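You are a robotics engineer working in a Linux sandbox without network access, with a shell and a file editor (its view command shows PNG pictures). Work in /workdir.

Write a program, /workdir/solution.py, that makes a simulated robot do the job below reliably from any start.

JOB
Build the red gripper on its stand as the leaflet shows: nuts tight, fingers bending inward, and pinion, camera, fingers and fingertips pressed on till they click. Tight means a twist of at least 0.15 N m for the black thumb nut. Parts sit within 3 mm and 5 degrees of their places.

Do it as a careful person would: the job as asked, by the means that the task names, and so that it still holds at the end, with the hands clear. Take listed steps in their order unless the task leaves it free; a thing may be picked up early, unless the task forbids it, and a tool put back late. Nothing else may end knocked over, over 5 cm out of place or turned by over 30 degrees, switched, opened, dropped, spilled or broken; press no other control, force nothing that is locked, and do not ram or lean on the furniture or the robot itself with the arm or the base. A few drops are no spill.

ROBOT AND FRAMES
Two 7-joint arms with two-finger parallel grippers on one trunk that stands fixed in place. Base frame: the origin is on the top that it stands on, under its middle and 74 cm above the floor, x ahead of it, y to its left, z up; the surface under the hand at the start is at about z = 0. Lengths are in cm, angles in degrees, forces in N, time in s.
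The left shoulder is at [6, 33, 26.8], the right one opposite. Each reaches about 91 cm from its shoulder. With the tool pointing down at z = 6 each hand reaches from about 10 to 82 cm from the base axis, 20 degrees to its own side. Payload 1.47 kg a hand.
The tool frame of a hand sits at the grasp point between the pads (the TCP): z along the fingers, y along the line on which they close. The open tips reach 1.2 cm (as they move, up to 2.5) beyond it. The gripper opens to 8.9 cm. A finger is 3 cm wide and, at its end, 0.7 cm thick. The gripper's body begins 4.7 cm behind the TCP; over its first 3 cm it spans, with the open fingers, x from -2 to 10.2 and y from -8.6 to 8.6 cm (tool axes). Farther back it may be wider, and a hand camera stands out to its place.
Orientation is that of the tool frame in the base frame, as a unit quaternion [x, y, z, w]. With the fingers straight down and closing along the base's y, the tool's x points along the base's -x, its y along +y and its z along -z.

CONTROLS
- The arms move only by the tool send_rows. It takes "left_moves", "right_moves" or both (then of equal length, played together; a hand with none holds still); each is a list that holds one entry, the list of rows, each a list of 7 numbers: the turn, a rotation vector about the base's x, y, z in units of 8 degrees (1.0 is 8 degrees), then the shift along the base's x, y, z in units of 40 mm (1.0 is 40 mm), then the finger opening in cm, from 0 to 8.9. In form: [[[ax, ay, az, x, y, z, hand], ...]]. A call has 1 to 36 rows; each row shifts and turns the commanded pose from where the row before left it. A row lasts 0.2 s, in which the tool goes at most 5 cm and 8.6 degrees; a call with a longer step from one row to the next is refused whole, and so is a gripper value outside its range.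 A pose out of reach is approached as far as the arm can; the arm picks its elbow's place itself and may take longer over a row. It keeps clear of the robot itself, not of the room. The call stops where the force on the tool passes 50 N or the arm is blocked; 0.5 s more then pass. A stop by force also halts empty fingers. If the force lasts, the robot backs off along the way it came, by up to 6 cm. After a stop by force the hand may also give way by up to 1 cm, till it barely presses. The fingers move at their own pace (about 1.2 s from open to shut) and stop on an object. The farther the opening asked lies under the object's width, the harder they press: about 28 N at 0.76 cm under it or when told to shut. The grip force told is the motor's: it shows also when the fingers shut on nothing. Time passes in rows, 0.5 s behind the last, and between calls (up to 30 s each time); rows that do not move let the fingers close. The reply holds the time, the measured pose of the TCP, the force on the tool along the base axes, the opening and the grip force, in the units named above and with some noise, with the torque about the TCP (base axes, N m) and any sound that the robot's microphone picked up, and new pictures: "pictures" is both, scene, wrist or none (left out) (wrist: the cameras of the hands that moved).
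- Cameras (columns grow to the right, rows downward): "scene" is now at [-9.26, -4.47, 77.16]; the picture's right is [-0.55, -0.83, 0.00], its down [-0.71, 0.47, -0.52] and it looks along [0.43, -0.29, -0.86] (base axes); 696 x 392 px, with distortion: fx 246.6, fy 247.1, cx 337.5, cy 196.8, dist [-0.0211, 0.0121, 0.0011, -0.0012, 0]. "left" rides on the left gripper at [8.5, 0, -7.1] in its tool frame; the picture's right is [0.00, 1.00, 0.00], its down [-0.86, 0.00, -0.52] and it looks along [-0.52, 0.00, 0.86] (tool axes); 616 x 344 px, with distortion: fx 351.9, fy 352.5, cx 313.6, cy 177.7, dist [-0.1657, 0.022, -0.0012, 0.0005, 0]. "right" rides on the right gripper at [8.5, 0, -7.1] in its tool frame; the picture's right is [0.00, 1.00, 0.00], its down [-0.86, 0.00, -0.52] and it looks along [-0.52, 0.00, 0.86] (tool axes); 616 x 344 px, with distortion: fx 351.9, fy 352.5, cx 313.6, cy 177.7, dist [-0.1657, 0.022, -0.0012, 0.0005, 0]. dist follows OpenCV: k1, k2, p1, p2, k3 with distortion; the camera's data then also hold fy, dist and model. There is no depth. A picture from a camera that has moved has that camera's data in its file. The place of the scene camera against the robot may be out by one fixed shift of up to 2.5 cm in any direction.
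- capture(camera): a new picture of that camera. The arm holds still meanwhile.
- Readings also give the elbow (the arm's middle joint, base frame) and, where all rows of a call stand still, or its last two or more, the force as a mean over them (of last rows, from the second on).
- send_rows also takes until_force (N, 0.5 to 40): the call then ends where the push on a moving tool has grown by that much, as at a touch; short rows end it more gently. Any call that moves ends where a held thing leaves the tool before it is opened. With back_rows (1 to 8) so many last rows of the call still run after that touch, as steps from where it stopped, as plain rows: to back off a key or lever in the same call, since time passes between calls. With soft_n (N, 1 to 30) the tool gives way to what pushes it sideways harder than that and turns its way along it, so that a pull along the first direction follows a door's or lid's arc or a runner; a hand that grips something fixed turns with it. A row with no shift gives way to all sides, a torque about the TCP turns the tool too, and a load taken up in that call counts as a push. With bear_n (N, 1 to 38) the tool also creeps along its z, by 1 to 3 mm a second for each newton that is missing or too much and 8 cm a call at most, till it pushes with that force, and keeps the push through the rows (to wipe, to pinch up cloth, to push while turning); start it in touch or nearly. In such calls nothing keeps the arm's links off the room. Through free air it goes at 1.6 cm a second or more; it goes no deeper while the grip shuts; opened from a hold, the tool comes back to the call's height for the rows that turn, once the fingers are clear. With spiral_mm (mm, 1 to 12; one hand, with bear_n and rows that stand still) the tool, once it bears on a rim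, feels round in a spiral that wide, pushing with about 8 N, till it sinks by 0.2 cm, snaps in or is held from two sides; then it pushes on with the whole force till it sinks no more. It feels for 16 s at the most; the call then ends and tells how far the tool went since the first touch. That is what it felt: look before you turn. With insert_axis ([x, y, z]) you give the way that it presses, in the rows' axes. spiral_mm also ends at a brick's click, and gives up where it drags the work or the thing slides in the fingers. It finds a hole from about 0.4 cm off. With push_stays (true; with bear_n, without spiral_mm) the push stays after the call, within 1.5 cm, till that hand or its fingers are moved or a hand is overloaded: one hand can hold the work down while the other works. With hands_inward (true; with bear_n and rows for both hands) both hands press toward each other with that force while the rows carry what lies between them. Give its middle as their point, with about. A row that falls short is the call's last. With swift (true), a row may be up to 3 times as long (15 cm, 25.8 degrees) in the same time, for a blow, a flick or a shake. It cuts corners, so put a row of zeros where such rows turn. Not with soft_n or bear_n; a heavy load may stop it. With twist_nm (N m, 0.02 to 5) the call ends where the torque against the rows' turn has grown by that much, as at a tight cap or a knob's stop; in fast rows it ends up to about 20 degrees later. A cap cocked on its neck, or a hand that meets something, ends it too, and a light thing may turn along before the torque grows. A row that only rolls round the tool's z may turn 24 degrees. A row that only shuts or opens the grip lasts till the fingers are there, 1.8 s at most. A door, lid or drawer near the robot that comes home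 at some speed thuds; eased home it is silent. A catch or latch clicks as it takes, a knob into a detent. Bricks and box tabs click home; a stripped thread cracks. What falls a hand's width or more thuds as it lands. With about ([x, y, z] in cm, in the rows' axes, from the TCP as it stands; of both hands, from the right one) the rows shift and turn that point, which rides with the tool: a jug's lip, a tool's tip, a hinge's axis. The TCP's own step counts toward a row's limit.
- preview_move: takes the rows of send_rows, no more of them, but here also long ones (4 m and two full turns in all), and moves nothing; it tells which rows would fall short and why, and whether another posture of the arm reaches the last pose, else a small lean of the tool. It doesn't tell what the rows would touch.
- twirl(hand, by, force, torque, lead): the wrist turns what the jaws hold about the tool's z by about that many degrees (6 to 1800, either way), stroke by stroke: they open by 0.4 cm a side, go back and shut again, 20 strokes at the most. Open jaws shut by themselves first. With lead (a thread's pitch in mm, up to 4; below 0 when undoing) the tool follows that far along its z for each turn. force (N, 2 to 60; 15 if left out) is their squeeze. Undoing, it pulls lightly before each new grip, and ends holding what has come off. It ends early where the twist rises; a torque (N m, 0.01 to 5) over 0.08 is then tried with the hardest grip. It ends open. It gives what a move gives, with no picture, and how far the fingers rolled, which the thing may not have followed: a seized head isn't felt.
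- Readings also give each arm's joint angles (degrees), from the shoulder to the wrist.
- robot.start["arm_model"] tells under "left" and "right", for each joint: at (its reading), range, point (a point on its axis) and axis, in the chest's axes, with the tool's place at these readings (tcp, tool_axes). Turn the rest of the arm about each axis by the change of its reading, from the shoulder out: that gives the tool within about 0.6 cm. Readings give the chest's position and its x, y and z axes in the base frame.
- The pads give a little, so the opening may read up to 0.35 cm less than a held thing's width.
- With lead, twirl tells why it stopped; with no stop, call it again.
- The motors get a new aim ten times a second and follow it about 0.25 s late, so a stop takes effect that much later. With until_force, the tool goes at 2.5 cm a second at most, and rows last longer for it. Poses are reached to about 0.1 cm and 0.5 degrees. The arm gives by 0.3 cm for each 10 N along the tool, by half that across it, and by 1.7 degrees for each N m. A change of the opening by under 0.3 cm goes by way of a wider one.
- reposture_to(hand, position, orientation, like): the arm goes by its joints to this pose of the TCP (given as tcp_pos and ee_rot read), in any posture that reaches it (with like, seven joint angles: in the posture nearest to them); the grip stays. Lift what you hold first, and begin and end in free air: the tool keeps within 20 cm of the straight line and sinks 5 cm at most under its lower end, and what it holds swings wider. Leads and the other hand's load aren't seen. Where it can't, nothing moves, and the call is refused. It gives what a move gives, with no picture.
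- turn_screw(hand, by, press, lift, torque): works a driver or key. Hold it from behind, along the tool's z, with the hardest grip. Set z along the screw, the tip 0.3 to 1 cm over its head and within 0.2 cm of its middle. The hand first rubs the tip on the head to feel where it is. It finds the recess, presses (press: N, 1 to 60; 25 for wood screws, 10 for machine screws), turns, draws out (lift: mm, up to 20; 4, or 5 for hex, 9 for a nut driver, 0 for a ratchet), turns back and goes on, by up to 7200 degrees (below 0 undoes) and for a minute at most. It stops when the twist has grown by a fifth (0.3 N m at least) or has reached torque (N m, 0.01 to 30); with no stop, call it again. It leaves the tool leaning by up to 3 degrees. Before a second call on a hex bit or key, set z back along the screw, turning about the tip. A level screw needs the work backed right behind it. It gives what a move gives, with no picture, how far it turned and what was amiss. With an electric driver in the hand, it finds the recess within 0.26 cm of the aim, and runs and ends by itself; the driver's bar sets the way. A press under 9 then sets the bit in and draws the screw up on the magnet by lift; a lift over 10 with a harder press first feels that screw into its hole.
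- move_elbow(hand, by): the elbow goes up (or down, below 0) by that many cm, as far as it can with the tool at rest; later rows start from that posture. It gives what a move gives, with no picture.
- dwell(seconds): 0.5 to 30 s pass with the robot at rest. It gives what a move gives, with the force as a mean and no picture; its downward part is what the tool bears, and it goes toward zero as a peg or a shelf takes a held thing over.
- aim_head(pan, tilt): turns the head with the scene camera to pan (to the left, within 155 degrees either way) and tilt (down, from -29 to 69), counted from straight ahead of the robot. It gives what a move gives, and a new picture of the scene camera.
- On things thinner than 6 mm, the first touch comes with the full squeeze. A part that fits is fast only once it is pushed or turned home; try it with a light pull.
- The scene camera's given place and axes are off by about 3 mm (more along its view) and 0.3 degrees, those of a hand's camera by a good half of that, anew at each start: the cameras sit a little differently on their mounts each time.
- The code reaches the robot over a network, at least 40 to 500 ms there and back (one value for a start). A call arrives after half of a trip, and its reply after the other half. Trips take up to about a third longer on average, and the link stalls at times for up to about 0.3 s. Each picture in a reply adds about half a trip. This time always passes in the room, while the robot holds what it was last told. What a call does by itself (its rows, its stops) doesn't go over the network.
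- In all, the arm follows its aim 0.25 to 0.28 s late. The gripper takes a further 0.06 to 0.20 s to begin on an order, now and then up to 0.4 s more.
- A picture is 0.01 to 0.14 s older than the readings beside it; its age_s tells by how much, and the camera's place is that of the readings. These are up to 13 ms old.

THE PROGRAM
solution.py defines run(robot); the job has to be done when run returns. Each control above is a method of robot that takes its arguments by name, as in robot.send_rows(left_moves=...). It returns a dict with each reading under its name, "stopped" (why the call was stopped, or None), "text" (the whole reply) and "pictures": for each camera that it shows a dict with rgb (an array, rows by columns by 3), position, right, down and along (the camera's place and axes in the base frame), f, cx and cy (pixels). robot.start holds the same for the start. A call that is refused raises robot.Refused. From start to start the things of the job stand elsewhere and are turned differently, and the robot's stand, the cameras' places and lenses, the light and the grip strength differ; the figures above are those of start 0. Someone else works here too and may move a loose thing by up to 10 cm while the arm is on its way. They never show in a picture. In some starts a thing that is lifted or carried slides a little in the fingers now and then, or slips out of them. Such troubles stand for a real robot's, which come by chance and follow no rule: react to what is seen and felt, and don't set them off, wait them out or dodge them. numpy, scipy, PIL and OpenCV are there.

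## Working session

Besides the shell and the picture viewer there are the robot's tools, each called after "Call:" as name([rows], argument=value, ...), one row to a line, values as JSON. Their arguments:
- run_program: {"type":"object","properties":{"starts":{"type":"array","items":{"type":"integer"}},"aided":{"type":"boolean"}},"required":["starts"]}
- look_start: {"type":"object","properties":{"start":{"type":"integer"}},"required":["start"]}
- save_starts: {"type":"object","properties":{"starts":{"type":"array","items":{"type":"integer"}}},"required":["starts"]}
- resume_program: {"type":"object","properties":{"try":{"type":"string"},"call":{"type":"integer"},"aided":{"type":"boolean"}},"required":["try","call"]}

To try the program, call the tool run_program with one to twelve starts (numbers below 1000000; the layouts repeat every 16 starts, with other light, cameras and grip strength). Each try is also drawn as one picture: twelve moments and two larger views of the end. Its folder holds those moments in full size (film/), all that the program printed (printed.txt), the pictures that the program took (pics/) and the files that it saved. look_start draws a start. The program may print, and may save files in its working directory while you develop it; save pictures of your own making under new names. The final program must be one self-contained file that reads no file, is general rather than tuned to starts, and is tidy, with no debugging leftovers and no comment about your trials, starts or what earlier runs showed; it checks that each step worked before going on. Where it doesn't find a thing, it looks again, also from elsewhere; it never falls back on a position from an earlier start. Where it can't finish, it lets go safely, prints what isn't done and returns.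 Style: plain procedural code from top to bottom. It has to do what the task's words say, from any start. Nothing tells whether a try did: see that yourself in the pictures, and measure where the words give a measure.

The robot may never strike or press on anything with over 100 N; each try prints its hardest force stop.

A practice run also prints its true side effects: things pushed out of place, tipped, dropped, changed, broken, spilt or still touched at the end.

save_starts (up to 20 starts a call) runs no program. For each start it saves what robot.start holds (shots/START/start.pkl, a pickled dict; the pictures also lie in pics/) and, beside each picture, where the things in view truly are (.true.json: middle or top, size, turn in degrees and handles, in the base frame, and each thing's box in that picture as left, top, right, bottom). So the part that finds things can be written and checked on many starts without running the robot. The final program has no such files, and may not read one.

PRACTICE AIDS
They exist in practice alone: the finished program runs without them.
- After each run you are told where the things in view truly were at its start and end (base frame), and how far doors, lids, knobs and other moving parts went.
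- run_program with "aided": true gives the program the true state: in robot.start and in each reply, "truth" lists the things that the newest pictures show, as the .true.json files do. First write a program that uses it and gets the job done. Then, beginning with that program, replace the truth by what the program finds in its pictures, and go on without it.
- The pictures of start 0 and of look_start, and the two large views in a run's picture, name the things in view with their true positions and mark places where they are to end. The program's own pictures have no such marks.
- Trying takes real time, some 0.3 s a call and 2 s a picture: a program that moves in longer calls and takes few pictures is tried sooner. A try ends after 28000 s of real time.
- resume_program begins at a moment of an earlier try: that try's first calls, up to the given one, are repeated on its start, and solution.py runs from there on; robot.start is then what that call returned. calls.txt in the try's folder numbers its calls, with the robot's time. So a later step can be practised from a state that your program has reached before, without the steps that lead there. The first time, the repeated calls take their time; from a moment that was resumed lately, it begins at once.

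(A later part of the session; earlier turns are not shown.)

```bash
cd /workdir && cat src/40_kin.py src/45_move.py src/47_travel.py
```

```text
# ---------------------------------------------------------------- the robot's body and the room for it

SHOULDERS = {"left": np.array([6.0, 33.0]), "right": np.array([6.0, -33.0])}
OTHER = {"left": "right", "right": "left"}
DOWN = np.diag([-1.0, 1.0, -1.0, 1.0])
MOUNT = nudge((8.5, 0, -7.1), (0, -31.07, 0)) @ frame(yaw=90)
WIDE = 8.9
# Ways to hold the arm: elbow up; elbow to either side; wrist turned over, which reaches close to the shoulder.
STYLES = [(0, 5, 0, 120, 0, 55, 180), (-30, -15, 45, 160, 40, 35, 155), (30, -15, -45, 160, -40, 35, 205),
          (-20, -5, 35, 160, -150, -25, 0), (20, -5, -35, 160, 150, -25, 0)]


def tip_reach(opening):
    """How far the fingertips stand out beyond the TCP; the fingers swing on 5.5 cm links."""
    return np.sqrt(5.5 ** 2 - (opening / 2 - 0.9) ** 2) - 2.98


def finger_solids(opening):
    y, tip = opening / 2, tip_reach(opening)
    return [faces(prism(side * outline, z0, z1)) for side in (1, -1) for outline, z0, z1 in (
        (rectangle(-1.6, 1.6, y, y + 0.7), tip - 4.1, tip), (rectangle(-0.9, 0.9, y, y + 1.25), tip - 4.1, tip - 0.9),
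        (rectangle(-1.6, 1.6, y, y + 2.5), -7, tip - 3.7))]


def hand_balls(opening):
    """The hand as balls (x, y, z, radius) in the tool frame."""
    y, tip = opening / 2, tip_reach(opening)
    elbow = np.array([np.interp(opening, [0, 2, 5, WIDE], [4.4, 5.3, 6.5, 7.8]),
                      np.interp(opening, [0, 2, 5, WIDE], [-4.1, -4.4, -5.0, -6.7])])
    half = [(x, y + 0.32, tip - up, 0.32) for x in (-1.25, -0.62, 0, 0.62, 1.25) for up in (0.32, 0.9, 1.6, 2.4, 3.2)]
    half += [(x, y + 0.6, tip - up, 0.6) for x in (-0.35, 0.35) for up in (1.5, 2.3, 3.1)]
    half += [(x, y + 1.0, tip - 4.4, 0.85) for x in (-0.75, 0.75)]
    half += [(0, *(elbow + share * ([y + 1.1, tip - 4.4] - elbow)), 0.95) for share in (0, 0.3, 0.6)]
    half += [(x, side, -6.0, 1.45) for x in (-0.9, 0.6, 2.2) for side in (0, 2, 4)]
    half += [(0.2, 1.8, z, 3.8) for z in (-8.5, -11.5, -14.5)]
    half = np.array(half)
    boom = [(9.4, 0, -8.3, 2.2), (7, 0, -10, 1.2), (5, 0, -11.2, 1.2), (-4.2, 0, -9, 2), (-4.2, 0, -11, 2)]
    return np.vstack([half, half * [1, -1, 1, 1], boom])


def trunk_solids():
    solids = [prism(circle(4.95, corners=16), 0, 5.7), prism(circle(2.8, corners=12), 5.7, 10),
              box(-8, 7.45, -2.75, 2.75, 9.5, 10.9), prism(circle(3.45, -8, 0, 12), 7, 10.9),
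              prism(circle(1.8, -0.3, 0, 12), 10, 45, circle(1.9, -8.9, 0, 12)),
              prism(circle(2, -8.9, 0, 8), 45, 70, circle(4, -13, 0, 8)), box(-22, 0, -10, 10, 68, 95)]
    for x, y in SHOULDERS.values():
        solids += [prism(circle(6.5, x, y, 16), 0, 1.2), prism(circle(4.9, x, y, 16), 0, 30),
                   box(x - 10, x, y - 3, y + 3, 0, 7)]
    return solids


def obstacle(solid, pose=np.eye(4)):
    corners = carry(pose, solid.reshape(-1, 3))
    return dict(planes=faces(corners), low=corners.min(0), high=corners.max(0))


def forward(w, hand, angles):
    """For rows of joint angles: the tool's poses, and a point on each joint's axis with that axis."""
    model = w.arm_model[hand]
    turns = np.radians(np.atleast_2d(angles) - model["at"])
    turned, shift = np.tile(np.eye(3), (len(turns), 1, 1)), np.tile(w.chest, (len(turns), 1))
    points, axes = [], []
    for point, axis, turn in zip(np.array(model["point"]), np.array(model["axis"]), turns.T):
        cross = np.cross(np.eye(3), axis / norm(axis))
        points.append(turned @ point + shift)
        axes.append(turned @ axis)
        turned = turned @ (np.eye(3) + np.sin(turn)[:, None, None] * cross
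                           + (1 - np.cos(turn))[:, None, None] * (cross @ cross))
        shift = points[-1] - turned @ point
    poses = np.tile(np.eye(4), (len(turns), 1, 1))
    poses[:, :3, :3] = turned @ np.array(model["tool_axes"]).T
    poses[:, :3, 3] = turned @ model["tcp"] + shift
    return poses, np.stack(points, 1), np.stack(axes, 1)


def postures(w, hand, poses, style=STYLES[0], seed=None):
    """Joint angles for these tool poses, and how far each set keeps off the limits (below 0: out of reach)."""
    poses = np.array(poses).reshape(-1, 4, 4)
    side = 1 if hand == "right" else -1
    if seed is None:
        out = poses[:, :2, 3] - 20 * poses[:, :2, 2] - SHOULDERS[hand]
        bearing = np.degrees(np.arctan2(out[:, 1], out[:, 0]))
        yaw = np.degrees(np.arctan2(-poses[:, 0, 1], poses[:, 1, 1]))
        angles = np.tile(np.array(style, float), (len(poses), 1))
        angles[:, 0] += side * bearing
        angles[:, 6] += side * (bearing - yaw)
    else:
        angles = np.array(seed, float) + np.zeros((len(poses), 7))
    error = np.ones((len(poses), 6))
    for _ in range(30):
        live = np.flatnonzero(norm(error) > 0.02)
        if not len(live):
            break
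        now, points, axes = forward(w, hand, angles[live])
        turn = Rotation.from_matrix(poses[live, :3, :3] @ now[:, :3, :3].transpose(0, 2, 1)).as_rotvec()
        error[live] = np.c_[poses[live, :3, 3] - now[:, :3, 3], 20 * turn]
        slopes = np.concatenate([np.cross(axes, now[:, None, :3, 3] - points), 20 * axes], 2)
        slopes[:, 2] = 0
        step = np.degrees(slopes @ np.linalg.solve(slopes.transpose(0, 2, 1) @ slopes + np.eye(6), error[live, :, None]))
        angles[live] += step[..., 0] / np.maximum(1, np.abs(step).max(1) / 25)
    if seed is None:
        angles[:, [0, 6]] = wrap(angles[:, [0, 6]])
    limits = np.array(w.arm_model[hand]["range"], float)
    limits[3, 0] = 20
    spare = np.minimum(angles - limits[:, 0], limits[:, 1] - angles).min(1)
    return angles, np.where(norm(error) < 0.1, spare, -99.0)


def arm_balls(w, hand, angles):
    poses, points, axes = forward(w, hand, angles)
    shoulder, elbow, wrist, flange = points[:, 1], points[:, 3], points[:, 5], points[:, 6]
    crook = wrist - axes[:, 4] * ((wrist - elbow) * axes[:, 4]).sum(1, keepdims=True)
    balls = [(shoulder + share * (elbow - shoulder), 9.0) for share in (0.4, 0.7, 1)]
    balls += [(crook + share * (wrist - crook), 7.5) for share in (0, 0.25, 0.5, 0.75, 1)]
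    balls += [(flange - back * poses[:, :3, 2], 5.0) for back in (3, 7, 11)]
    return poses, np.stack([np.c_[centre, np.full(len(centre), radius)] for centre, radius in balls], 1)


def gaps(balls, obstacles, cap=4.0):
    """For each row of balls, the least distance to the obstacles."""
    flat = balls.reshape(-1, 4)
    least = np.full(len(flat), cap)
    low, high = flat[:, :3] - flat[:, 3:] - cap, flat[:, :3] + flat[:, 3:] + cap
    lowest, highest = low.min(0), high.max(0)
    for thing in obstacles:
        if (lowest < thing["high"]).all() and (highest > thing["low"]).all():
            near = np.flatnonzero(((low < thing["high"]) & (high > thing["low"])).all(1))
            outside = norm(np.maximum(0, np.maximum(thing["low"] - flat[near, :3], flat[near, :3] - thing["high"])))
            distance = np.maximum(depth_in([thing["planes"]], flat[near, :3]), np.where(outside > 0, outside, -9))
            least[near] = np.minimum(least[near], distance - flat[near, 3])
    return least.reshape(balls.shape[:-1]).min(-1)


def placed_balls(poses, balls):
    centres = np.einsum("nij,bj->nbi", poses[:, :3, :3], balls[:, :3]) + poses[:, None, :3, 3]
    return np.concatenate([centres, np.broadcast_to(balls[:, 3:], centres.shape[:2] + (1,))], 2)


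def resting(w, hand):
    """The angles at which this arm waits while the other works."""
    return w.rest.get(hand, w.read[hand + "_joint angles"])


def room_for_arm(w, hand, angles, obstacles):
    """The least distance from the arm's links to the obstacles, to the other arm and from the wrist to the shoulder."""
    balls = arm_balls(w, hand, angles)[1]
    other = arm_balls(w, OTHER[hand], resting(w, OTHER[hand]))[1][0]
    between = norm(balls[:, :, None, :3] - other[:, :3]) - balls[:, :, None, 3] - other[:, 3]
    return np.minimum(gaps(balls[:, 1:], obstacles), between.min((1, 2)))


def room_for_hand(w, hand, poses, balls, obstacles):
    """The least distance from these balls of the hand to the obstacles and the other arm; the bench is a limit too."""
    placed = placed_balls(np.array(poses).reshape(-1, 4, 4), balls)
    pose, links = arm_balls(w, OTHER[hand], resting(w, OTHER[hand]))
    other = np.vstack([links[0], np.r_[carry(pose[0], [2, 0, -7]), 11.0]])
    shoulders = np.array([[*xy, 26.8, 8.0] for xy in SHOULDERS.values()])
    least = gaps(placed, obstacles)
    big = placed[:, balls[:, 3] > 0.9]
    for ball in np.vstack([other, shoulders]):
        least = np.minimum(least, (norm(big[..., :3] - ball[:3]) - big[..., 3] - ball[3]).min(1))
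    return np.minimum(least, (big[..., 2] - big[..., 3]).min(1))


# ---------------------------------------------------------------- moving and looking

def order(w, name, **arguments):
    reply = getattr(w.robot, name)(**arguments)
    w.read.update(reply)
    return reply


def tool(w, hand):
    pose = np.eye(4)
    pose[:3, :3] = Rotation.from_quat(w.read[hand + "_ee_rot"]).as_matrix()
    pose[:3, 3] = w.read[hand + "_tcp_pos"]
    return pose


def joints(w, hand):
    return np.array(w.read[hand + "_joint angles"], float)


def opening_of(w, hand):
    return w.read[hand + "_gripper_width"]


def raised(pose, height):
    return frame(z=height) @ pose


def play(w, hand, shares, goal, **options):
    """Sends rows that each cover a share of the straight way from the commanded pose to the goal."""
    start = w.aim[hand]
    shift, turn = goal[:3, 3] - start[:3, 3], turn_between(start, goal)
    rows = [[*map(float, turn * share / 8), *map(float, shift * share / 4), float(w.grip[hand])] for share in shares]
    reply = order(w, "send_rows", **{hand + "_moves": [rows]}, **options)
    w.aim[hand] = tool(w, hand) if "bear_n" in options else goal
    if reply["stopped"]:
        done = np.clip((tool(w, hand)[:3, 3] - start[:3, 3]) @ shift / max(shift @ shift, 1e-9), 0, 1)
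        w.aim[hand] = nudge(start[:3, 3] + done * shift, done * turn) @ nudge(-start[:3, 3]) @ start
    return reply


def glide(w, hand, goal, pace=2.0, rest=0, **options):
    """A straight move of at most pace cm a row that eases in and out."""
    length = max(norm(goal[:3, 3] - w.aim[hand][:3, 3]), norm(turn_between(w.aim[hand], goal)) / 2.5)
    count = int(np.clip(np.ceil(length / pace * 1.6), 2, 36 - rest))
    shares = np.diff(np.cos(np.linspace(np.pi, 0, count + 1))) / 2
    return play(w, hand, list(shares) + [0] * rest, goal, **options)


def set_grip(w, hand, opening, **options):
    w.grip[hand] = float(np.clip(opening, 0, WIDE))
    return play(w, hand, [0], w.aim[hand], **options)


def jump(w, hand, pose, angles):
    """One move by the joints; False if the robot refuses it or stops short."""
    try:
        reply = order(w, "reposture_to", hand=hand, position=list(map(float, pose[:3, 3])),
                      orientation=list(map(float, Rotation.from_matrix(pose[:3, :3]).as_quat())),
                      like=list(map(float, angles)))
    except w.robot.Refused:
        return False
    w.aim[hand] = tool(w, hand) if reply["stopped"] else pose
    return not reply["stopped"]


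def look(w, hand):
    view = make_view(order(w, "capture", camera=hand)["pictures"][hand], w.correction[hand])
    view.update(hand=hand, tool=view["told"] @ inverse(MOUNT),
                blockers=[(finger_solids(opening_of(w, hand)), inverse(MOUNT @ w.correction[hand]))])
    return view


def overview(w, picture):
    """A picture of the head's camera, with the arms that stand in its way as balls."""
    arms = [[*arm_balls(w, hand, joints(w, hand))[1][0], [*carry(tool(w, hand), [2, 0, -7]), 11], [*SHOULDERS[hand], 27, 9]]
            for hand in OTHER]
    return dict(make_view(picture, np.eye(4)), arms=np.vstack(arms))
# ---------------------------------------------------------------- finding a way for the arm

def surroundings(w, skip=None):
    return w.fixed + w.clutter + [part for thing in w.things if thing is not skip for part in thing["obstacles"]]


def load_balls(w, hand):
    """The hand at its present opening, with what it holds."""
    balls = hand_balls(opening_of(w, hand))
    if w.held and w.held["hand"] == hand:
        inside = SHAPES[w.held["kind"]]["points"][::6]
        balls = np.vstack([balls, np.c_[carry(w.held["in_hand"], inside), np.full(len(inside), 0.3)]])
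    return balls


def room_at(w, hand, angles, balls, obstacles):
    poses = forward(w, hand, angles)[0]
    return np.minimum(room_for_arm(w, hand, angles, obstacles), room_for_hand(w, hand, poses, balls, obstacles))


def leg_is_free(w, hand, start, end, balls, obstacles):
    """Whether the joints can turn straight from one posture to the other; the ends may be tight, the middle not."""
    angles = np.linspace(start, end, 3 + int(np.abs(end - start).max() / 2.5))
    room = room_at(w, hand, angles, balls, obstacles)
    places = forward(w, hand, angles)[0][:, :3, 3]
    needed = np.minimum(room[0] + 0.1 * norm(places - places[0]), room[-1] + 0.1 * norm(places - places[-1]))
    return bool((room >= np.minimum(needed - 0.4, 2.0)).all()) and places[:, 2].min() > places[[0, -1], 2].min() - 4


def way_point(w, hand, angles, height, radius):
    """The posture at this one's bearing and wrist roll with the tool upright, at this height and at most this far out."""
    pose = forward(w, hand, angles)[0][0]
    out = pose[:2, 3] - 20 * pose[:2, 2] - SHOULDERS[hand]
    place = SHOULDERS[hand] + out * np.clip(norm(out), 27, radius) / norm(out)
    yaw = np.degrees(np.arctan2(-pose[0, 1], pose[1, 1]))
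    found, spare = postures(w, hand, frame(*place, max(height, pose[2, 3]), yaw) @ DOWN)
    found[0, 6] = np.clip(angles[6] + wrap(found[0, 6] - angles[6]) if abs(angles[4]) < 60 else found[0, 6], -170, 170)
    return found[0] if spare[0] > -50 and 20 < found[0, 3] < 178 else None


def find_way(w, hand, end):
    """Postures to pass through on the way to the end posture, or None."""
    start, balls, obstacles = joints(w, hand), load_balls(w, hand), surroundings(w)
    ways = [[]]
    for height, radius in [(0, 70), (16, 70), (23, 70), (32, 66), (23, 35), (33, 45), (36, 33), (45, 27), (58, 27)]:
        first, last = (way_point(w, hand, angles, height, radius) for angles in (start, end))
        ways += [[first], [last], [first, last]]
        if height > 30 and first is not None and last is not None:
            ways += [[first, np.r_[first[:6], last[6]], last], [first, np.r_[last[:6], first[6]], last]]
    known = {}
    for way in ways:
        if any(angles is None for angles in way):
            continue
        if way and room_at(w, hand, np.array(way), balls, obstacles).min() < 1.5:
            continue
        for a, b in zip([start] + way, way + [end]):
            key = (a.round().tobytes(), b.round().tobytes())
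            if key not in known:
                known[key] = leg_is_free(w, hand, a, b, balls, obstacles)
            if not known[key]:
                break
        else:
            return way + [end]
    return None


def travel(w, hand, pose, angles):
    """Takes the tool through free air to this pose, with the arm at these angles."""
    way = find_way(w, hand, angles)
    if way is None:
        return False
    for start, end in zip([joints(w, hand)] + way, way):
        count = int(np.ceil(np.abs((end - start) * [1, 0.5, 1, 0.5, 0.7, 0.5, 0.2]).max() / 75))
        for step in np.linspace(start, end, count + 1)[1:-1] if end is angles else np.linspace(start, end, count + 1)[1:]:
            if not jump(w, hand, forward(w, hand, step)[0][0], step):
                return False
    return jump(w, hand, pose, angles)


def park(w, hand):
    """Swings the arm as far to its own side as the room allows."""
    side = 1 if hand == "left" else -1
    poses = [frame(*SHOULDERS[hand], 38, side * bearing) @ frame(31, 0, 0, 180) @ DOWN for bearing in range(-50, 111, 10)]
    angles = postures(w, hand, poses)[0]
    free = room_at(w, hand, angles, hand_balls(WIDE), w.fixed) > 3.5
    k = np.abs(angles[:, 0] - joints(w, hand)[0]).argmin()
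    while k + 1 < len(poses) and (free[k + 1] or not free[:k + 1].any()):
        k += 1
    parked = any(free[k] and travel(w, hand, poses[k], angles[k]) for k in range(k, max(k - 4, -1), -1))
    w.rest[hand] = joints(w, hand)
    return parked


def use_arm(w, hand):
    """Gets the other arm out of the way."""
    if w.busy != hand:
        park(w, OTHER[hand])
    w.busy = hand
```

```bash
cd /workdir && cat src/50_bench.py src/60_grasp.py
```

```text
# ---------------------------------------------------------------- the bench, the wall and the leaflets

def shades(rgb, blur):
    """Brightness and two colour differences, all as logarithms."""
    red, green, blue = np.moveaxis(np.log(cv2.GaussianBlur(rgb.astype(np.float32), (0, 0), blur) + 8), -1, 0)
    return np.dstack([(red + green + blue) / 3, blue - red, green - (red + blue) / 2])


def find_bench(w):
    """The bench's frame (y toward the wall) and its bounds, from the head's camera."""
    pictures = [w.robot.start["pictures"]["scene"]]
    pictures += [order(w, "aim_head", pan=pan, tilt=62)["pictures"]["scene"] for pan in (60, -60, 0)]
    w.overviews = [overview(w, picture) for picture in pictures]
    grid = np.dstack([*np.mgrid[-70:131, -140:141], np.zeros((201, 281))])
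    front = (norm(grid - [15, 0, 0]) < 25) & (grid[..., 0] > 3)
    spots = [project(view, grid) for view in w.overviews]
    seen = [in_picture(view, at) & (carry(inverse(view["pose"]), grid)[..., 2] > 20) for view, at in zip(w.overviews, spots)]
    maps = [sample(shades(view["rgb"], 1.2), at) for view, at in zip(w.overviews, spots)]
    near = np.vstack([shade[front & inside] for shade, inside in zip(maps, seen)])
    colour = np.median(near[near[:, 1] > np.percentile(near[:, 1], 55)], axis=0)
    w.bench_shade = {None: colour}
    votes = sum(inside * np.where((np.abs(shade - colour) < [0.55, 0.11, 0.05]).all(-1), 1, -0.6)
                for shade, inside in zip(maps, seen))
    top = cv2.morphologyEx(np.uint8(votes > 0), cv2.MORPH_OPEN, np.ones((3, 3), np.uint8))
    labels, stats = cv2.connectedComponentsWithStats(cv2.dilate(top, np.ones((5, 5), np.uint8)))[1:3]
    points = grid[(top > 0) & (stats[labels, cv2.CC_STAT_AREA] > 500)]
    points = points + np.random.default_rng(0).uniform(-0.5, 0.5, points.shape)
    yaws = np.arange(-170, -10, 0.5)
    rows = [np.histogram(points @ frame(yaw=yaw)[:3, 1], np.arange(-200, 200))[0] for yaw in yaws]
    w.bench = frame(yaw=yaws[(np.diff(rows) ** 2).sum(1).argmax()])
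    w.bounds = np.percentile(carry(inverse(w.bench), points)[:, :2], [0.15, 99.85], axis=0)
    w.fixed.append(obstacle(box(-300, 300, w.bounds[1, 1] - 2, 400, -10, 300), w.bench))


def on_bench(w, points, margin=0.0):
    local = carry(inverse(w.bench), points)[..., :2]
    return ((local > w.bounds[0] + margin) & (local < w.bounds[1] - margin)).all(-1)


def clear_sight(w, view, points):
    """Which of these points the view shows, not hidden by the fingers, the robot or the leaflets."""
    local = carry(inverse(view["pose"]), points)
    shown = in_picture(view, pixels(view, local), 12) & (local[:, 2] > 3) & (np.abs(local[:, :2]).max(1) < 1.3 * local[:, 2])
    for planes, pose in view["blockers"]:
        back = inverse(pose)
        shown[shown] = ~hidden(planes, carry(back, local[shown]), back[:3, 3], 0.5)
    shown[shown] = ~hidden([thing["planes"] for thing in w.fixed], points[shown], view["pose"][:3, 3], 0.5)
    return shown


def viewpoints(w, hand, height, turns):
    """Free poses from which the hand's camera looks steeply down, with the arm's angles."""
    poses = np.array([frame(*SHOULDERS[hand], height, bearing) @ frame(radius, 0, 0, 180 + turn) @ DOWN @ nudge(turn=(0, 18, 0))
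                      for bearing in range(-150, 151, 15) for radius in (26, 36, 46, 56, 66) for turn in turns])
    poses = poses[on_bench(w, poses[:, :3, 3], -12)]
    angles, spare = postures(w, hand, poses)
    poses, angles = poses[spare > 4], angles[spare > 4]
    obstacles = surroundings(w)
    free = np.minimum(gaps(arm_balls(w, hand, angles)[1][:, 1:], obstacles), gaps(placed_balls(poses, hand_balls(WIDE)), obstacles)) > 2.5
    return list(zip(poses[free], angles[free]))


def survey(w, height, cells, turns=(0, 80, -80), enough=12):
    """Looks down on these cells of the bench; yields each view."""
    for hand in OTHER:
        options = []
        blank = dict(make_view(w.robot.start["pictures"][hand], np.eye(4)), blockers=[(finger_solids(WIDE), inverse(MOUNT))])
        for pose, angles in viewpoints(w, hand, height, turns):
            eye = pose @ MOUNT
            steep = norm(cells[:, :2] - eye[:2, 3]) < 0.9 * eye[2, 3]
            steep[steep] = clear_sight(w, dict(blank, pose=eye), cells[steep])
            options.append((pose, angles, steep))
        yield hand, options


def sweep(w, height, cells, turns=(0, 80, -80), enough=8):
    options = dict(survey(w, height, cells, turns))
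    wanted, hand = np.ones(len(cells), bool), w.busy or "left"
    own = {hand: (norm(cells[:, :2] - SHOULDERS[hand]) < norm(cells[:, :2] - SHOULDERS[OTHER[hand]]) + 10) for hand in OTHER}
    for hand, share in ((hand, own[hand]), (OTHER[hand], True), (hand, True)):
        while options[hand]:
            gains = np.array([(steep & wanted & share).sum() for pose, angles, steep in options[hand]])
            effort = np.array([np.abs((angles - joints(w, hand)) * [1, 1, 1, 1, 1, 1, 0.5]).max() for pose, angles, steep in options[hand]])
            if gains.max() < enough:
                break
            pose, angles, steep = options[hand].pop((gains / (120 + effort) * (gains >= enough)).argmax())
            use_arm(w, hand)
            if travel(w, hand, pose, angles):
                wanted &= ~steep
                yield look(w, hand)


def bench_cells(w):
    cells = np.dstack([*np.mgrid[-70:100:3, -110:111:3], np.full((57, 74), 1.0)]).reshape(-1, 3)
    reach = np.min([norm(cells[:, :2] - shoulder) for shoulder in SHOULDERS.values()], axis=0)
    return cells[on_bench(w, cells, 1) & (reach < 76) & (depth_in([thing["planes"] for thing in w.fixed], cells) > 1)]


# ---------------------------------------------------------------- choosing a grip and a stance

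# For each part: the point that goes between the pads, its widths there along x and y (0: no grip that way),
# and how high over its foot the fingertips must stay when it is put in.
GRIPS = {"driver": ((0, 0, 2.1), (1.16, 3.36), 1.55), "servo": ((0, 0, 2.3), (3.96, 2.16), 1.55),
         "sleeve": ((0, 0, 1.4), (1.38, 1.38), 0.2), "deck": ((0, 0, 1.0), (0, 5.0), 0.2),
         "pinion": ((0, 0, 0.45), (2.05, 2.05), 0.15), "slider": ((0, 0, 2.0), (1.18, 1.18), 1.15),
         "cover": ((0, 0, 0.4), (0, 5.0), 0.15), "nut": ((0, 0, 1.5), (2.0, 2.0), 0.2),
         "camera": ((0, 0, 1.0), (2.14, 2.14), 0.2), "finger": ((0, 0, 1.2), (0, 2.16), 0.2),
         "fingertip": ((0, 0, 1.1), (1.48, 2.06), 0.2)}


def grips_on(kind, pose, leans=(0, 15, -15, 30, -30)):
    """Tool poses that grip the part at this pose; those with the same key hold it alike."""
    point, widths, floor = GRIPS[kind]
    if kind in ROUND:
        ways = [(yaw, 0, 0) for yaw in range(0, 360, 15)]
    else:
        ways = [(yaw_of(pose) + 90 * (axis - 1) + turn, axis, 0 if kind in TWO_WAY else turn)
                for axis in (0, 1) if widths[axis] for turn in (0, 180)]
    grips = []
    for yaw, axis, turn in ways:
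        tip = tip_reach(widths[axis])
        for lean in leans:
            grip = (frame(*carry(pose, point), yaw) @ DOWN @ nudge(turn=(0, lean, 0))
                    @ frame(0.8 * np.clip(lean / 15, -1, 1), 0, 0.8 - tip))
            lowest = carry(grip, [[-1.55, 0, tip], [1.55, 0, tip]])[:, 2].min()
            grips.append(dict(pose=raised(grip, max(0, pose[2, 3] + floor - lowest)), width=widths[axis],
                              key=(lean, axis, turn), cost=abs(lean) / 5 + (widths[axis] > min(filter(None, widths)) + 1) * 4))
    return grips


def stances(w, hand, grips, skip=None, rise=7.0, slack=1.0):
    """The ways in which this arm can come straight down to these grips, the easiest first."""
    obstacles, found = surroundings(w, skip), []
    for width in {grip["width"] for grip in grips}:
        chosen, balls = [grip for grip in grips if grip["width"] == width], hand_balls(width + slack)
        poses = np.array([grip["pose"] for grip in chosen])
        room = np.min([room_for_hand(w, hand, raised(poses, up), balls, obstacles) for up in (0, 0.7, 1.6, 3, 5)], axis=0)
        rises = rise + np.array([0, 2, 4, 7, 11])
        lofty = np.array([room_for_hand(w, hand, raised(poses, up), balls, obstacles) > 2 for up in rises])
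        tops = np.array([raised(pose, up) for pose, up in zip(poses, rises[lofty.argmax(0)])])
        live = np.flatnonzero((room > 0.08) & (norm(poses[:, :2, 3] - SHOULDERS[hand]) < 88))
        for style, penalty in zip(STYLES, (0, 5, 5, 7, 7)):
            if not len(live):
                break
            low, low_spare = postures(w, hand, poses[live], style)
            high, high_spare = postures(w, hand, tops[live], seed=low)
            spare = np.minimum(low_spare, high_spare)
            clear = np.minimum(room_for_arm(w, hand, low, obstacles), room_for_arm(w, hand, high, obstacles))
            good = (spare > 3) & (clear > 0.8)
            for k, index in zip(np.flatnonzero(good), live[good]):
                cost = (chosen[index]["cost"] + penalty + 1 / (room[index] + 0.2) + 12 / spare[k] + 1 / clear[k]
                        + (0 if lofty[:, index].any() else 5))
                found.append(dict(chosen[index], hand=hand, cost=cost, room=room[index], angles=low[k], top=tops[index],
                                  top_angles=high[k], style=style))
            live = live[~good]
    return sorted(found, key=lambda stance: stance["cost"] + effort(w, hand, stance["top_angles"]))


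def effort(w, hand, angles):
    return np.abs((angles - joints(w, hand)) * [1, 1, 1, 1, 1, 1, 0.4]).max() / 100 + 2 * (hand != w.busy)


def mounting_costs(w, step):
    """For each hand and way of holding the part, how hard it is to put it in."""
    grips, costs = grips_on(step["kind"], goal_of(step), (0,) if step["kind"] == "nut" else (0, 15, -15)), {}
    for hand in OTHER:
        for stance in stances(w, hand, grips, rise=step["depth"] + 3, slack=0.7):
            costs[hand, stance["key"]] = min(stance["cost"], costs.get((hand, stance["key"]), 99))
    return costs


def direct_picks(w, thing, pose, costs):
    """Stances that take the part from this pose in a grip with which it can be put in."""
    grips = grips_on(thing["kind"], pose)
    found = [stance for hand in OTHER for stance in stances(w, hand, [grip for grip in grips if (hand, grip["key"]) in costs], thing)]
    return sorted(found, key=lambda stance: stance["cost"] + costs[stance["hand"], stance["key"]] + effort(w, stance["hand"], stance["top_angles"]))


def goal_of(step):
    return step["base"]["pose"] @ step["offset"]


def leaflet_steps(stand):
    """The leaflet's steps: each part, what it goes onto and where, and how far it slides on."""
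    def step(kind, base, offset, depth):
        return dict(kind=kind, base=base, offset=offset, depth=depth)

    servo = step("servo", stand, frame(-1, 0, HOUSING_TOP - 1.4), 1.4)
    deck = step("deck", stand, frame(z=DECK_BOTTOM), STUD_TOP - DECK_BOTTOM)
    sliders = [step("slider", deck, frame(yaw=yaw) @ frame(-3.5, 0, DECK_FLOOR - DECK_BOTTOM), 1.0) for yaw in (0, 180)]
    cover = step("cover", stand, frame(z=COVER_BOTTOM), 2.05)
    fingers = [step("finger", slider, frame(z=COVER_TOP - DECK_FLOOR), 1.22) for slider in sliders]
    return [step("driver", stand, frame(3.6, 0, HOUSING_TOP - 1.4), 1.4), servo,
            *[step("sleeve", stand, frame(x, y, HOUSING_TOP), STUD_TOP - HOUSING_TOP) for x, y in STUDS],
            deck, step("pinion", servo, frame(1, 0, DECK_FLOOR - HOUSING_TOP + 1.4), 0.8), *sliders, cover,
            *[step("nut", stand, frame(x, y, COVER_TOP), STUD_TOP - COVER_TOP) for x, y in STUDS],
            step("camera", cover, frame(z=0.79), 0.64), *fingers,
            *[step("fingertip", finger, frame(1.11, 0, 4.37), 1.33) for finger in fingers]]
```

```bash
cd /workdir && cat src/55_find.py
```

```text
# ---------------------------------------------------------------- telling things from the bench

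SCALE = 8

def shadow_of(solid, eye):
    """The outline on the bench that a solid covers as seen from the eye."""
    corners = solid.reshape(-1, 3)
    return eye[:2] + (corners[:, :2] - eye[:2]) * (eye[2] / np.maximum(eye[2] - corners[:, 2:], 0.3))


def paint(mask, low, scale, outlines):
    for outline in outlines:
        cv2.fillConvexPoly(mask, cv2.convexHull(np.int32((outline - low) * scale * 8)), 1, shift=3)
    return mask


def grown(mask, size):
    return cv2.dilate(np.uint8(mask), cv2.getStructuringElement(cv2.MORPH_ELLIPSE, (2 * size + 1, 2 * size + 1))) > 0


def smoothed(values, weight, size):
    """The local weighted mean, which falls back on the overall mean where there is little weight."""
    shrink = lambda a: cv2.GaussianBlur(cv2.resize(a, None, fx=0.25, fy=0.25, interpolation=cv2.INTER_AREA), (0, 0), size / 4)
    weight = np.float32(weight)
    total, mean = values * weight[..., None], np.average(values, axis=(0, 1), weights=weight + 1e-9)
    wide = (cv2.blur(shrink(total), (25, 25)) + 1e-3 * mean) / (cv2.blur(shrink(weight), (25, 25)) + 1e-3)[..., None]
    return cv2.resize((shrink(total) + 0.03 * wide) / (shrink(weight) + 0.03)[..., None], values.shape[1::-1])


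def open_bench(w, view, points):
    """Which of these points on the bench the view shows well enough, with nothing of the robot or the room before them."""
    eye, local = view["pose"][:3, 3], carry(inverse(view["pose"]), points)
    seen = (local[:, 2] > 0.5 * norm(local)) & on_bench(w, points, 1.2)
    for planes, pose in view["blockers"]:
        back = inverse(pose)
        seen[seen] = ~hidden(planes, carry(back, local[seen]), back[:3, 3], 0.22)
    seen[seen] = ~hidden([thing["planes"] for thing in w.fixed if thing["low"][2] < 40], points[seen], eye, 0.35)
    rays = (points - eye) / norm(points - eye)[:, None]
    for ball in view.get("arms", ()):
        seen &= (norm(np.cross(ball[:3] - eye, rays)) > ball[3]) | (rays @ (ball[:3] - eye) < 0)
    return seen


def morph(mask, how, size):
    return cv2.morphologyEx(np.uint8(mask), how, np.ones((size, size), np.uint8)) > 0


def lay_flat(w, view, scale=SCALE, spread=1.25):
    """The view as a map of the bench: each spot's shades against the bench's own, what stands out and what is seen."""
    eye, (height, width) = view["pose"][:3, 3], view["rgb"].shape[:2]
    radius = max(spread * eye[2], 28)
    rim = on_level(view, [(u * width, v * height) for u in (0, 0.5, 1) for v in (0, 0.5, 1)], 0)[:, :2]
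    low, high = np.maximum(rim.min(0), eye[:2] - radius), np.minimum(rim.max(0), eye[:2] + radius)
    x, y = np.meshgrid(*[np.arange(a, max(b, a + 8), 1 / scale) for a, b in zip(low, high)])
    points = np.dstack([x, y, 0 * x])
    spots, coarse = project(view, points), points[::3, ::3]
    seen = open_bench(w, view, coarse.reshape(-1, 3)).reshape(coarse.shape[:2]).repeat(3, 0).repeat(3, 1)[:len(x), :x.shape[1]]
    seen &= in_picture(view, spots, 1) & (norm(points[..., :2] - eye[:2]) < radius)
    built = [thing for thing in w.things if thing.get("built")]
    drift = stand_drift(w, view) if built else np.eye(4)
    covers = [outline for thing in built for outline in outlines_of(thing["kind"], drift @ thing["pose"], eye)]
    seen &= ~grown(paint(np.zeros(seen.shape, np.uint8), low, scale, covers), int(0.25 * scale))

    view["light"] = shades(view["rgb"], 0.45)[..., 0].copy()
    shade = sample(shades(view["rgb"], 0.8), spots)
    plain = seen & (np.abs(shade - w.bench_shade[view.get("hand")]) < [0.55, 0.09, 0.045]).all(-1)
    for size, limits in ((4, [0.25, 0.09, 0.045]), (1.5, [0.16, 0.07, 0.04]), (1, 9)):
        ground = smoothed(shade, ~grown(~plain, 1), size * scale)
        plain = seen & (np.abs(shade - ground) < limits).all(-1)
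    shade -= ground
    light, blue, green = sample(view["light"], spots) - ground[..., 0], shade[..., 1], shade[..., 2]
    hue = np.hypot(blue / np.where(blue > 0, 0.2, 0.115), green / 0.1)
    hue *= hue > 0.3 * cv2.dilate(hue, np.ones((5, 5), np.uint8))
    odd = seen & (np.hypot(light / np.where(light > 0, 0.22, 0.5), hue) > 1)

    across = carry(inverse(w.bench), points)[..., 1]
    pale = odd & (blue < -0.65) & (green > 0.1) & (light > -0.2)
    band = np.abs(across - w.stripe) < 2
    stripe = np.median(shade[band & pale], axis=0) if (band & pale).sum() > 12 * scale ** 2 else np.array([0.1, -1.1, 0.3])
    share = np.clip(shade @ stripe / (stripe @ stripe), 0, 1.12)
    painted = band & odd & (np.abs(shade - share[..., None] * stripe) < [0.27, 0.12, 0.08]).all(-1)
    painted &= grown(painted & (share > 0.6), 2)
    odd = morph(morph(odd & ~painted & ~morph(grown(painted, 1), cv2.MORPH_OPEN, 7) | odd & ~painted & morph(odd & ~painted, cv2.MORPH_OPEN, 3), cv2.MORPH_CLOSE, 3), cv2.MORPH_OPEN, 3)

    grey = (blue > -0.5) & (blue < 0.2) & (np.abs(green + 0.03) < 0.18)
    tints = {"red": (blue < -0.55) & (green < 0.2 * blue), "green": (green > 0.14) & (blue > -1.5 * green),
             "yellow": (blue < -0.55) & (green > -0.08 * blue) & (green < -0.6 * blue),
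             "purple": (green < -0.15) & (blue > -0.1), "grey": grey, "dark": grey & (light < -0.2)}
    return dict(view=view, low=low, scale=scale, points=points, seen=seen, bare=seen & ~odd & ~painted, odd=odd,
                painted=painted & ~odd, tints=tints, pale=across[pale],
                blockers=[(SHAPES[thing["kind"]]["planes"], drift @ thing["pose"]) for thing in built])


def stand_drift(w, view):
    """The small shift between the stand's known place and where this view shows it."""
    if clear_sight(w, view, carry(w.stand["pose"], STAND["solids"][0][1])).sum() < 2:
        return np.eye(4)
    pose, support = fit_standing([view], STAND, w.stand["pose"], built_blockers(w, w.stand), (0.2, 0.2, 0.2), (4, 2, 1.5))
    return pose @ inverse(w.stand["pose"]) if support > 0.4 else np.eye(4)


def on_map(flat, layer, points):
    spots = (points[..., :2] - flat["low"]) * flat["scale"]
    inside = ((spots >= 0) & (spots < flat["seen"].shape[::-1])).all(-1)
    return inside & (sample(np.uint8(layer) * 255, spots) > 127)


def learn_bench(w, views):
    """The bench's colour in each hand's camera, and where its painted line runs, so that neither is taken for a thing."""
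    for hand in OTHER:
        pictures = [view["rgb"] for view in views if view["hand"] == hand] + [w.robot.start["pictures"][hand]["rgb"]]
        shade = np.vstack([shades(rgb, 1.5)[::4, ::4].reshape(-1, 3) for rgb in pictures])
        w.bench_shade[hand] = np.median(shade[shade[:, 1] >= np.percentile(shade[:, 1], 75)], axis=0)
    across = np.concatenate([lay_flat(w, view, 3)["pale"] for view in views])
    counts, edges = np.histogram(across, np.arange(w.bounds[0, 1], w.bounds[1, 1], 0.25))
    w.stripe = edges[np.convolve(counts, np.ones(7), "same").argmax()] + 0.125


def covered_map(w, layers):
    """A map in the bench's frame: 1 where something covers the bench, -1 where a picture shows it bare, else 0."""
    x, y = np.meshgrid(np.arange(-170, 170, 0.5), np.arange(w.bounds[0, 1], w.bounds[1, 1] + 12, 0.5))
    points, covered = carry(w.bench, np.dstack([x, y, 0 * x])), np.zeros(x.shape, np.float32)
    for flats in layers:
        covered[np.any([on_map(flat, flat["odd"], points) for flat in flats], axis=0)] = 1
        covered[np.any([on_map(flat, flat["bare"] | flat["painted"], points) for flat in flats], axis=0)] = -1
    return points, covered


def covered_rectangles(w, points, covered, length, depth, yaws, count):
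    """The poses of the rectangles of this size that fit the covered patches best, with the share that is covered."""
    grid = np.dstack([*np.mgrid[-26:26.1:0.5, -26:26.1:0.5][::-1], np.zeros((105, 105))])
    scores = []
    for yaw in yaws:
        outside = (np.abs(carry(frame(yaw=-yaw), grid)[..., :2]) - [length / 2, depth / 2]).max(-1)
        total = lambda layer, mask: cv2.filter2D(np.float32(layer), -1, np.float32(mask), borderType=cv2.BORDER_CONSTANT)
        scores.append((total(np.minimum(covered, 3 * covered), outside < 0)
                       + total(covered < 0, (outside > 0) & (outside < 2))) / (outside < 0).sum())
    score, turn = np.max(scores, axis=0), np.argmax(scores, axis=0)
    for _ in range(count):
        best = np.unravel_index(score.argmax(), score.shape)
        yield frame(*points[best], yaw_of(w.bench) + yaws[turn[best]]), score[best]
        score[norm(points - points[best]) < 0.8 * length] = -9


def find_leaflets(w, views):
    flats = [lay_flat(w, view, 4, 1.6) for view in views]
    points, covered = covered_map(w, [[lay_flat(w, view, 2, 2.2) for view in w.overviews], flats])
    for pose, share in covered_rectangles(w, points, covered, 42.6, 18.6, np.arange(-30, 31, 1.5), 3):
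        if share > 0.5:
            pose = fit_standing(views, LEAFLET, pose @ frame(y=-9.3), spread=(1, 1, 2), reaches=(9, 6, 4))[0]
            w.fixed.append(obstacle(LEAFLET["solids"][0], pose))


def find_stand(w, views):
    """The pose of the gripper's stand, or None."""
    points, covered = covered_map(w, [[lay_flat(w, view, 4, 1.4) for view in views]])
    best, most = None, 0.55
    for pose, share in covered_rectangles(w, points, covered, 17.2, 11.3, np.arange(-90, 90, 3.0), 4):
        corners = carry(pose, STAND["solids"][0][1])
        nearest = sorted(views, key=lambda view: (-clear_sight(w, view, corners).sum(), norm(view["pose"][:3, 3] - pose[:3, 3])))
        for view, turn in [(view, turn) for view in nearest[:2] for turn in (0, 180)]:
            found, support = fit_standing([view], STAND, pose @ frame(yaw=turn), reaches=(8, 6, 4, 3, 2, 1.5))
            if share > 0.3 and support > most:
                best, most = found, support
    return best


def resting_poses(kind):
    """The ways in which a part can lie on the bench, upright first."""
    corners, poses = SHAPES[kind]["corners"], [np.eye(4)]
    middle = corners.mean(0) * [1, 1, 0] + [0, 0, SHAPES[kind]["points"][:, 2].mean()]
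    for plane in faces(corners):
        down, base = plane[:3], corners[np.abs(corners @ plane[:3] + plane[3]) < 0.02]
        pose = np.eye(4)
        pose[:3, :3] = Rotation.align_vectors([[0, 0, -1]], [down])[0].as_matrix()
        pose[2, 3] = -plane[3]
        outline = cv2.convexHull(np.float32(carry(pose, base)[:, :2]))
        steady = cv2.pointPolygonTest(outline, tuple(map(float, carry(pose, middle)[:2])), True) > (-0.1 if kind in ROUND else 0.1)
        alike = [-known[2, :3] for known in poses]
        if kind in TWO_WAY:
            alike += [known * [-1, -1, 1] for known in alike]
        if kind in ("sleeve", "pinion"):
            alike += [-known for known in alike]
        if steady and all(abs(down[2] - known[2]) > 0.08 if kind in ROUND else down @ known < 0.97 for known in alike):
            poses.append(pose)
    return poses


def outlines_of(kind, pose, eye):
    return [shadow_of(carry(pose, solid), eye) for solid in SHAPES[kind]["solids"]]


def middle_of(kind, pose):
    corners = SHAPES[kind]["corners"]
    return carry(pose, (corners.min(0) + corners.max(0)) / 2)


def sure_outlines(kind, pose, eye):
    """The outlines that are sure to stand out; a sleeve's sides mirror the bench."""
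    if kind == "sleeve" and abs(pose[2, 2]) > 0.99:
        return [shadow_of(max(carry(pose, SHAPES[kind]["solids"][0]), key=lambda end: end[0, 2]), eye)]
    return outlines_of(kind, pose, eye)


def likeness(patch, kind, pose):
    """How well the part's outline at this pose agrees with the patch of the map."""
    sure, whole = (paint(np.zeros(patch["blob"].shape, np.uint8), patch["low"], SCALE, outlines(kind, pose, patch["eye"])) > 0
                   for outlines in (sure_outlines, outlines_of))
    shown = sure & ~patch["unseen"]
    if shown.sum() < max(0.4 * sure.sum(), 10):
        return 0.0
    spill = (patch["blob"] & grown(whole, 7) & ~grown(whole, 2)).sum()
    return patch[kind][shown].sum() / (shown.sum() + 1.5 * spill) * (shown.sum() / sure.sum()) ** 0.5


def placings(patch, kind, rest):
    """The few poses of a part, resting in this way, that cover the patch best."""
    upright = rest[2, 2] > 0.99
    yaws = [0] if kind in ROUND and abs(rest[2, 2]) > 0.99 else range(0, 180 if upright and kind in TWO_WAY else 360, 10)
    spot, found = np.argwhere(patch["blob"]).mean(0)[::-1] / SCALE + patch["low"], []
    for yaw in yaws:
        pose = frame(yaw=yaw) @ rest
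        middle = middle_of(kind, pose)
        shrink = 1 - middle[2] / patch["eye"][2]
        pose = frame(*(patch["eye"][:2] + (spot - patch["eye"][:2]) * shrink - middle[:2])) @ pose
        outlines = sure_outlines(kind, pose, patch["eye"])
        shrink = 1 - (2 * middle[2] if kind == "sleeve" else middle[2]) / patch["eye"][2]
        low, high = np.vstack(outlines).min(0) - 0.8, np.vstack(outlines).max(0) + 0.8
        size = np.int32((high - low) * SCALE)[::-1]
        if (size > patch["blob"].shape).any():
            return []
        mask = paint(np.zeros(size, np.uint8), low, SCALE, outlines)
        score = (cv2.matchTemplate(patch[kind], np.float32(mask), cv2.TM_CCORR)
                 - 0.5 * cv2.matchTemplate(np.float32(patch["blob"]), np.float32(grown(mask, 5) & ~grown(mask, 1)), cv2.TM_CCORR)) / mask.sum()
        best, at = cv2.minMaxLoc(score)[1::2]
        found.append((best, frame(*((patch["low"] + np.array(at) / SCALE - low) * shrink)) @ pose))
    peaks = []
    for (before, _), (score, pose), (after, _) in zip(found[-1:] + found, found, found[1:] + found[:1]):
        if score >= max(before, after):
            middle = middle_of(kind, pose)[:2]
            peaks.append((score, frame(*middle, 0, 5 * (after - before) / (2 * score - before - after + 1e-6)) @ frame(*-middle) @ pose))
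    peaks.sort(key=lambda pair: -pair[0])
    return [pose for score, pose in peaks[:4] if score > max(0.3, peaks[0][0] - 0.15)]


def markings(flat, kind, pose):
    """Above 0 where the picture shows the marks that set this part apart from others of its size, below 0 where not."""
    view, eye = flat["view"], flat["view"]["pose"][:3, 3]
    light = lambda points: sample(view["light"], project(view, carry(pose, points)))
    tinted = lambda tint, points: on_map(flat, flat["tints"][tint], shadow_of(carry(pose, points), eye)).mean()
    if pose[2, 2] < 0.99:
        return 0.0
    steps = [(np.median(light(first)) - np.median(light(second)), low, high) for first, second, low, high in CONTRASTS.get(kind, ())]
    if kind == "sleeve" and tinted("grey", ring(0.5, 2.19)) < 0.5:
        return -0.6
    if steps:
        return 0.2 * (kind == "camera") - sum(min(0.6, 4 * max(0, low - step, step - high)) for step, low, high in steps)
    if kind == "pinion":
        teeth = np.abs(np.fft.rfft(light(loop(circle(0.96, corners=96), 0.86))))[16:25].max() / 48
        return min(0.25, 3 * teeth - 0.1)
    if kind == "driver":
        fins = np.abs(np.fft.rfft(light(np.linspace([0, -1.6, 3.16], [0, 1.6, 3.16], 48))))[7:10].max() / 24
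        sides = max(tinted("green", np.linspace([x, -1.4, 1.2], [x, 1.4, 1.2], 9)) for x in (-0.58, 0.58))
        return min(0.25, 3 * fins + 0.7 * sides - 0.2) - tinted("green", np.linspace([0, -1.4, 3.16], [0, 1.4, 3.16], 9))
    if kind == "servo":
        return -0.3 * (tinted("dark", loop(rectangle(-1.5, 0, -0.7, 0.7), 3.36)) < 1)
    return 0.0


def name_blob(flat, blob, kinds, tipped):
    """The part that explains this blob best, or None."""
    rows, columns = np.nonzero(blob)
    area, margin = len(rows) / SCALE ** 2, int((2.5 + 0.35 * np.sqrt(len(rows)) / SCALE) * SCALE)
    corner = np.array([columns.min(), rows.min()]) - margin
    cut = lambda layer: np.pad(layer, margin)[rows.min():rows.max() + 2 * margin, columns.min():columns.max() + 2 * margin]
    patch = dict(blob=cut(blob), unseen=~cut(flat["bare"] | flat["odd"]), low=flat["low"] + corner / SCALE, eye=flat["view"]["pose"][:3, 3])
    sharpness = flat["view"]["focal"][0] / norm(flat["points"][blob].mean(0) - patch["eye"])
    best, scores = None, {}
    for kind in kinds:
        tinted = np.any([flat["tints"][tint] for tint in TINTS[kind]], axis=0)
        size = np.sort(np.ptp(SHAPES[kind]["corners"], axis=0))
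        if tinted[blob].mean() < 0.25 or not 0.2 * size[0] * size[1] < area < 7 * size[1] * size[2] + 6:
            continue
        patch[kind] = np.float32(cut(np.where(flat["odd"], np.where(blob & tinted, 1, 0.1), 0)
                                     + flat["bare"] * (-0.3 if kind in ("sleeve", "driver") else -1)))
        for rest in resting_poses(kind) if kind in tipped else [np.eye(4)]:
            for pose in placings(patch, kind, rest):
                if likeness(patch, kind, pose) < 0.3:
                    continue
                pose, support = fit_standing([flat["view"]], SHAPES[kind], pose, flat["blockers"], reaches=np.maximum([0.3 * sharpness, 0.15 * sharpness, 0, 0], [3, 2, 1.5, 1.5]))
                agreement = likeness(patch, kind, pose)
                marks = markings(flat, kind, pose)
                score = 0.5 * agreement + support + marks - 0.08 * (rest[2, 2] < 0.99)
                scores[kind] = max(score, scores.get(kind, 0))
                if best is None or score > best["score"]:
                    best = dict(kind=kind, pose=pose, scores=scores, score=score, agreement=agreement, support=support, sharpness=sharpness, marks=marks)
    return best


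def cover_of(flat, kind, pose):
    """The spots of the map that a part at this pose covers."""
    outlines = outlines_of(kind, pose, flat["view"]["pose"][:3, 3])
    return paint(np.zeros(flat["odd"].shape, np.uint8), flat["low"], flat["scale"], outlines) > 0


def parts_in(flat, tipped=()):
    """The parts that this map shows."""
    found, left = [], flat["odd"].copy()
    for _ in range(3):
        count, labels = cv2.connectedComponents(np.uint8(grown(left, 2) | flat["painted"] & grown(left, 7)))
        for label in range(1, count):
            blob = (labels == label) & left
            part = name_blob(flat, blob, TINTS, tipped) if blob.sum() > 0.7 * SCALE ** 2 else None
            if part and part["score"] > 0.85 and part["support"] > 0.4:
                left &= ~grown(cover_of(flat, part["kind"], part["pose"]), 4)
                found.append(part)
            else:
                left &= ~blob
        left = morph(left, cv2.MORPH_OPEN, 5)
    return found


# ---------------------------------------------------------------- keeping track of what is where

GRID = np.dstack([*np.mgrid[-80:110:0.5, -120:120:0.5], np.zeros((380, 480))])


def add_thing(w, thing):
    thing["obstacles"] = [obstacle(solid, thing["pose"]) for solid in SHAPES[thing["kind"]]["solids"]]
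    w.things = [other for other in w.things if other is not thing] + [thing]
    return thing


def forget(w, thing):
    w.things = [other for other in w.things if other is not thing]


def note_clutter(w, flat):
    """Marks on the ground map where the bench is bare (-1) and where something unnamed stands (1)."""
    named = np.any([cover_of(flat, thing["kind"], thing["pose"]) for thing in w.things], axis=0)
    strange = morph(flat["odd"] & ~grown(named, 5), cv2.MORPH_OPEN, 5)
    count, labels = cv2.connectedComponents(np.uint8(on_map(flat, strange, GRID)))
    for label in range(1, count):
        blob = labels == label
        w.ground[blob & (w.ground == 0) if (w.ground[blob] > 0).any() else blob] = 1
    w.ground[on_map(flat, (flat["bare"] | flat["painted"]) & ~grown(strange, 1) | named, GRID)] = -1
    count, labels, stats = cv2.connectedComponentsWithStats(np.uint8(w.ground > 0))[:3]
    w.clutter = []
    for label in np.flatnonzero(stats[1:, cv2.CC_STAT_AREA] > 2) + 1:
        middle, size, yaw = cv2.minAreaRect(np.float32(GRID[labels == label][:, :2]))
        length, width = np.array(size) / 2 + 0.4
        w.clutter.append(obstacle(box(-length, length, -width, width, 0, min(10, 2.4 * min(length, width))), frame(*middle, 0, yaw)))


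def follow(w, flat, thing):
    """The known part as this view shows it, fitted from its known pose."""
    view, kind = flat["view"], thing["kind"]
    sharpness = view["focal"][0] / norm(thing["pose"][:3, 3] - view["pose"][:3, 3])
    blockers = flat["blockers"] + [(SHAPES[other["kind"]]["planes"], other["pose"]) for other in w.things if other is not thing
                                   and not other.get("built") and norm(other["pose"][:3, 3] - thing["pose"][:3, 3]) < 10]
    pose, support = max((fit_standing([view], SHAPES[kind], thing["pose"], blockers, (1, 1, 10), (reach * sharpness, 4, 3, 2, 1.5))
                         for reach in (0.25, 0.5)), key=lambda pair: pair[1])
    marks = markings(flat, kind, pose)
    return dict(kind=kind, pose=pose, support=support, marks=marks, agreement=0.7, score=0.35 + support + marks,
                scores={kind: 0.35 + support + marks}, sharpness=sharpness)


def notice(w, view, tipped=()):
    """Brings the list of loose things up to date with this view; returns the parts that it shows."""
    flat, found = lay_flat(w, view), []
    for thing in [thing for thing in w.things if not thing.get("built")]:
        cover, corners = cover_of(flat, thing["kind"], thing["pose"]), carry(thing["pose"], SHAPES[thing["kind"]]["corners"])
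        if not cover.any() or clear_sight(w, view, corners).mean() < 0.6:
            continue
        if flat["odd"][cover].mean() < 0.15 and (flat["bare"] | flat["painted"])[cover].mean() > 0.6:
            forget(w, thing)
        elif norm(thing["pose"][:3, 3] - view["pose"][:3, 3]) < 25:
            found.append(follow(w, flat, thing))
    found = [part for part in found if part["score"] > 0.8] + parts_in(flat, tipped)
    for part in found:
        part["merit"] = part["score"] + 0.025 * min(part["sharpness"], 20)
        inside = carry(part["pose"], SHAPES[part["kind"]]["points"]) * [1, 1, 0.3] + [0, 0, 0.2]
        rivals = [thing for thing in w.things if not thing.get("built")
                  and (norm((middle_of(thing["kind"], thing["pose"]) - middle_of(part["kind"], part["pose"]))[:2]) < 1.4
                       or (depth_in([solid["planes"] for solid in thing["obstacles"]], inside) < 0).mean() > 0.2)]
        stale = lambda thing: part["sharpness"] > 14 and thing["kind"] == part["kind"] and all(thing is not new for new in found)
        if all(stale(thing) or part["merit"] > thing["merit"] for thing in rivals):
            for thing in rivals:
                forget(w, thing)
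            add_thing(w, part)
    note_clutter(w, flat)
    return [part for part in found if any(part is thing for thing in w.things)]
```

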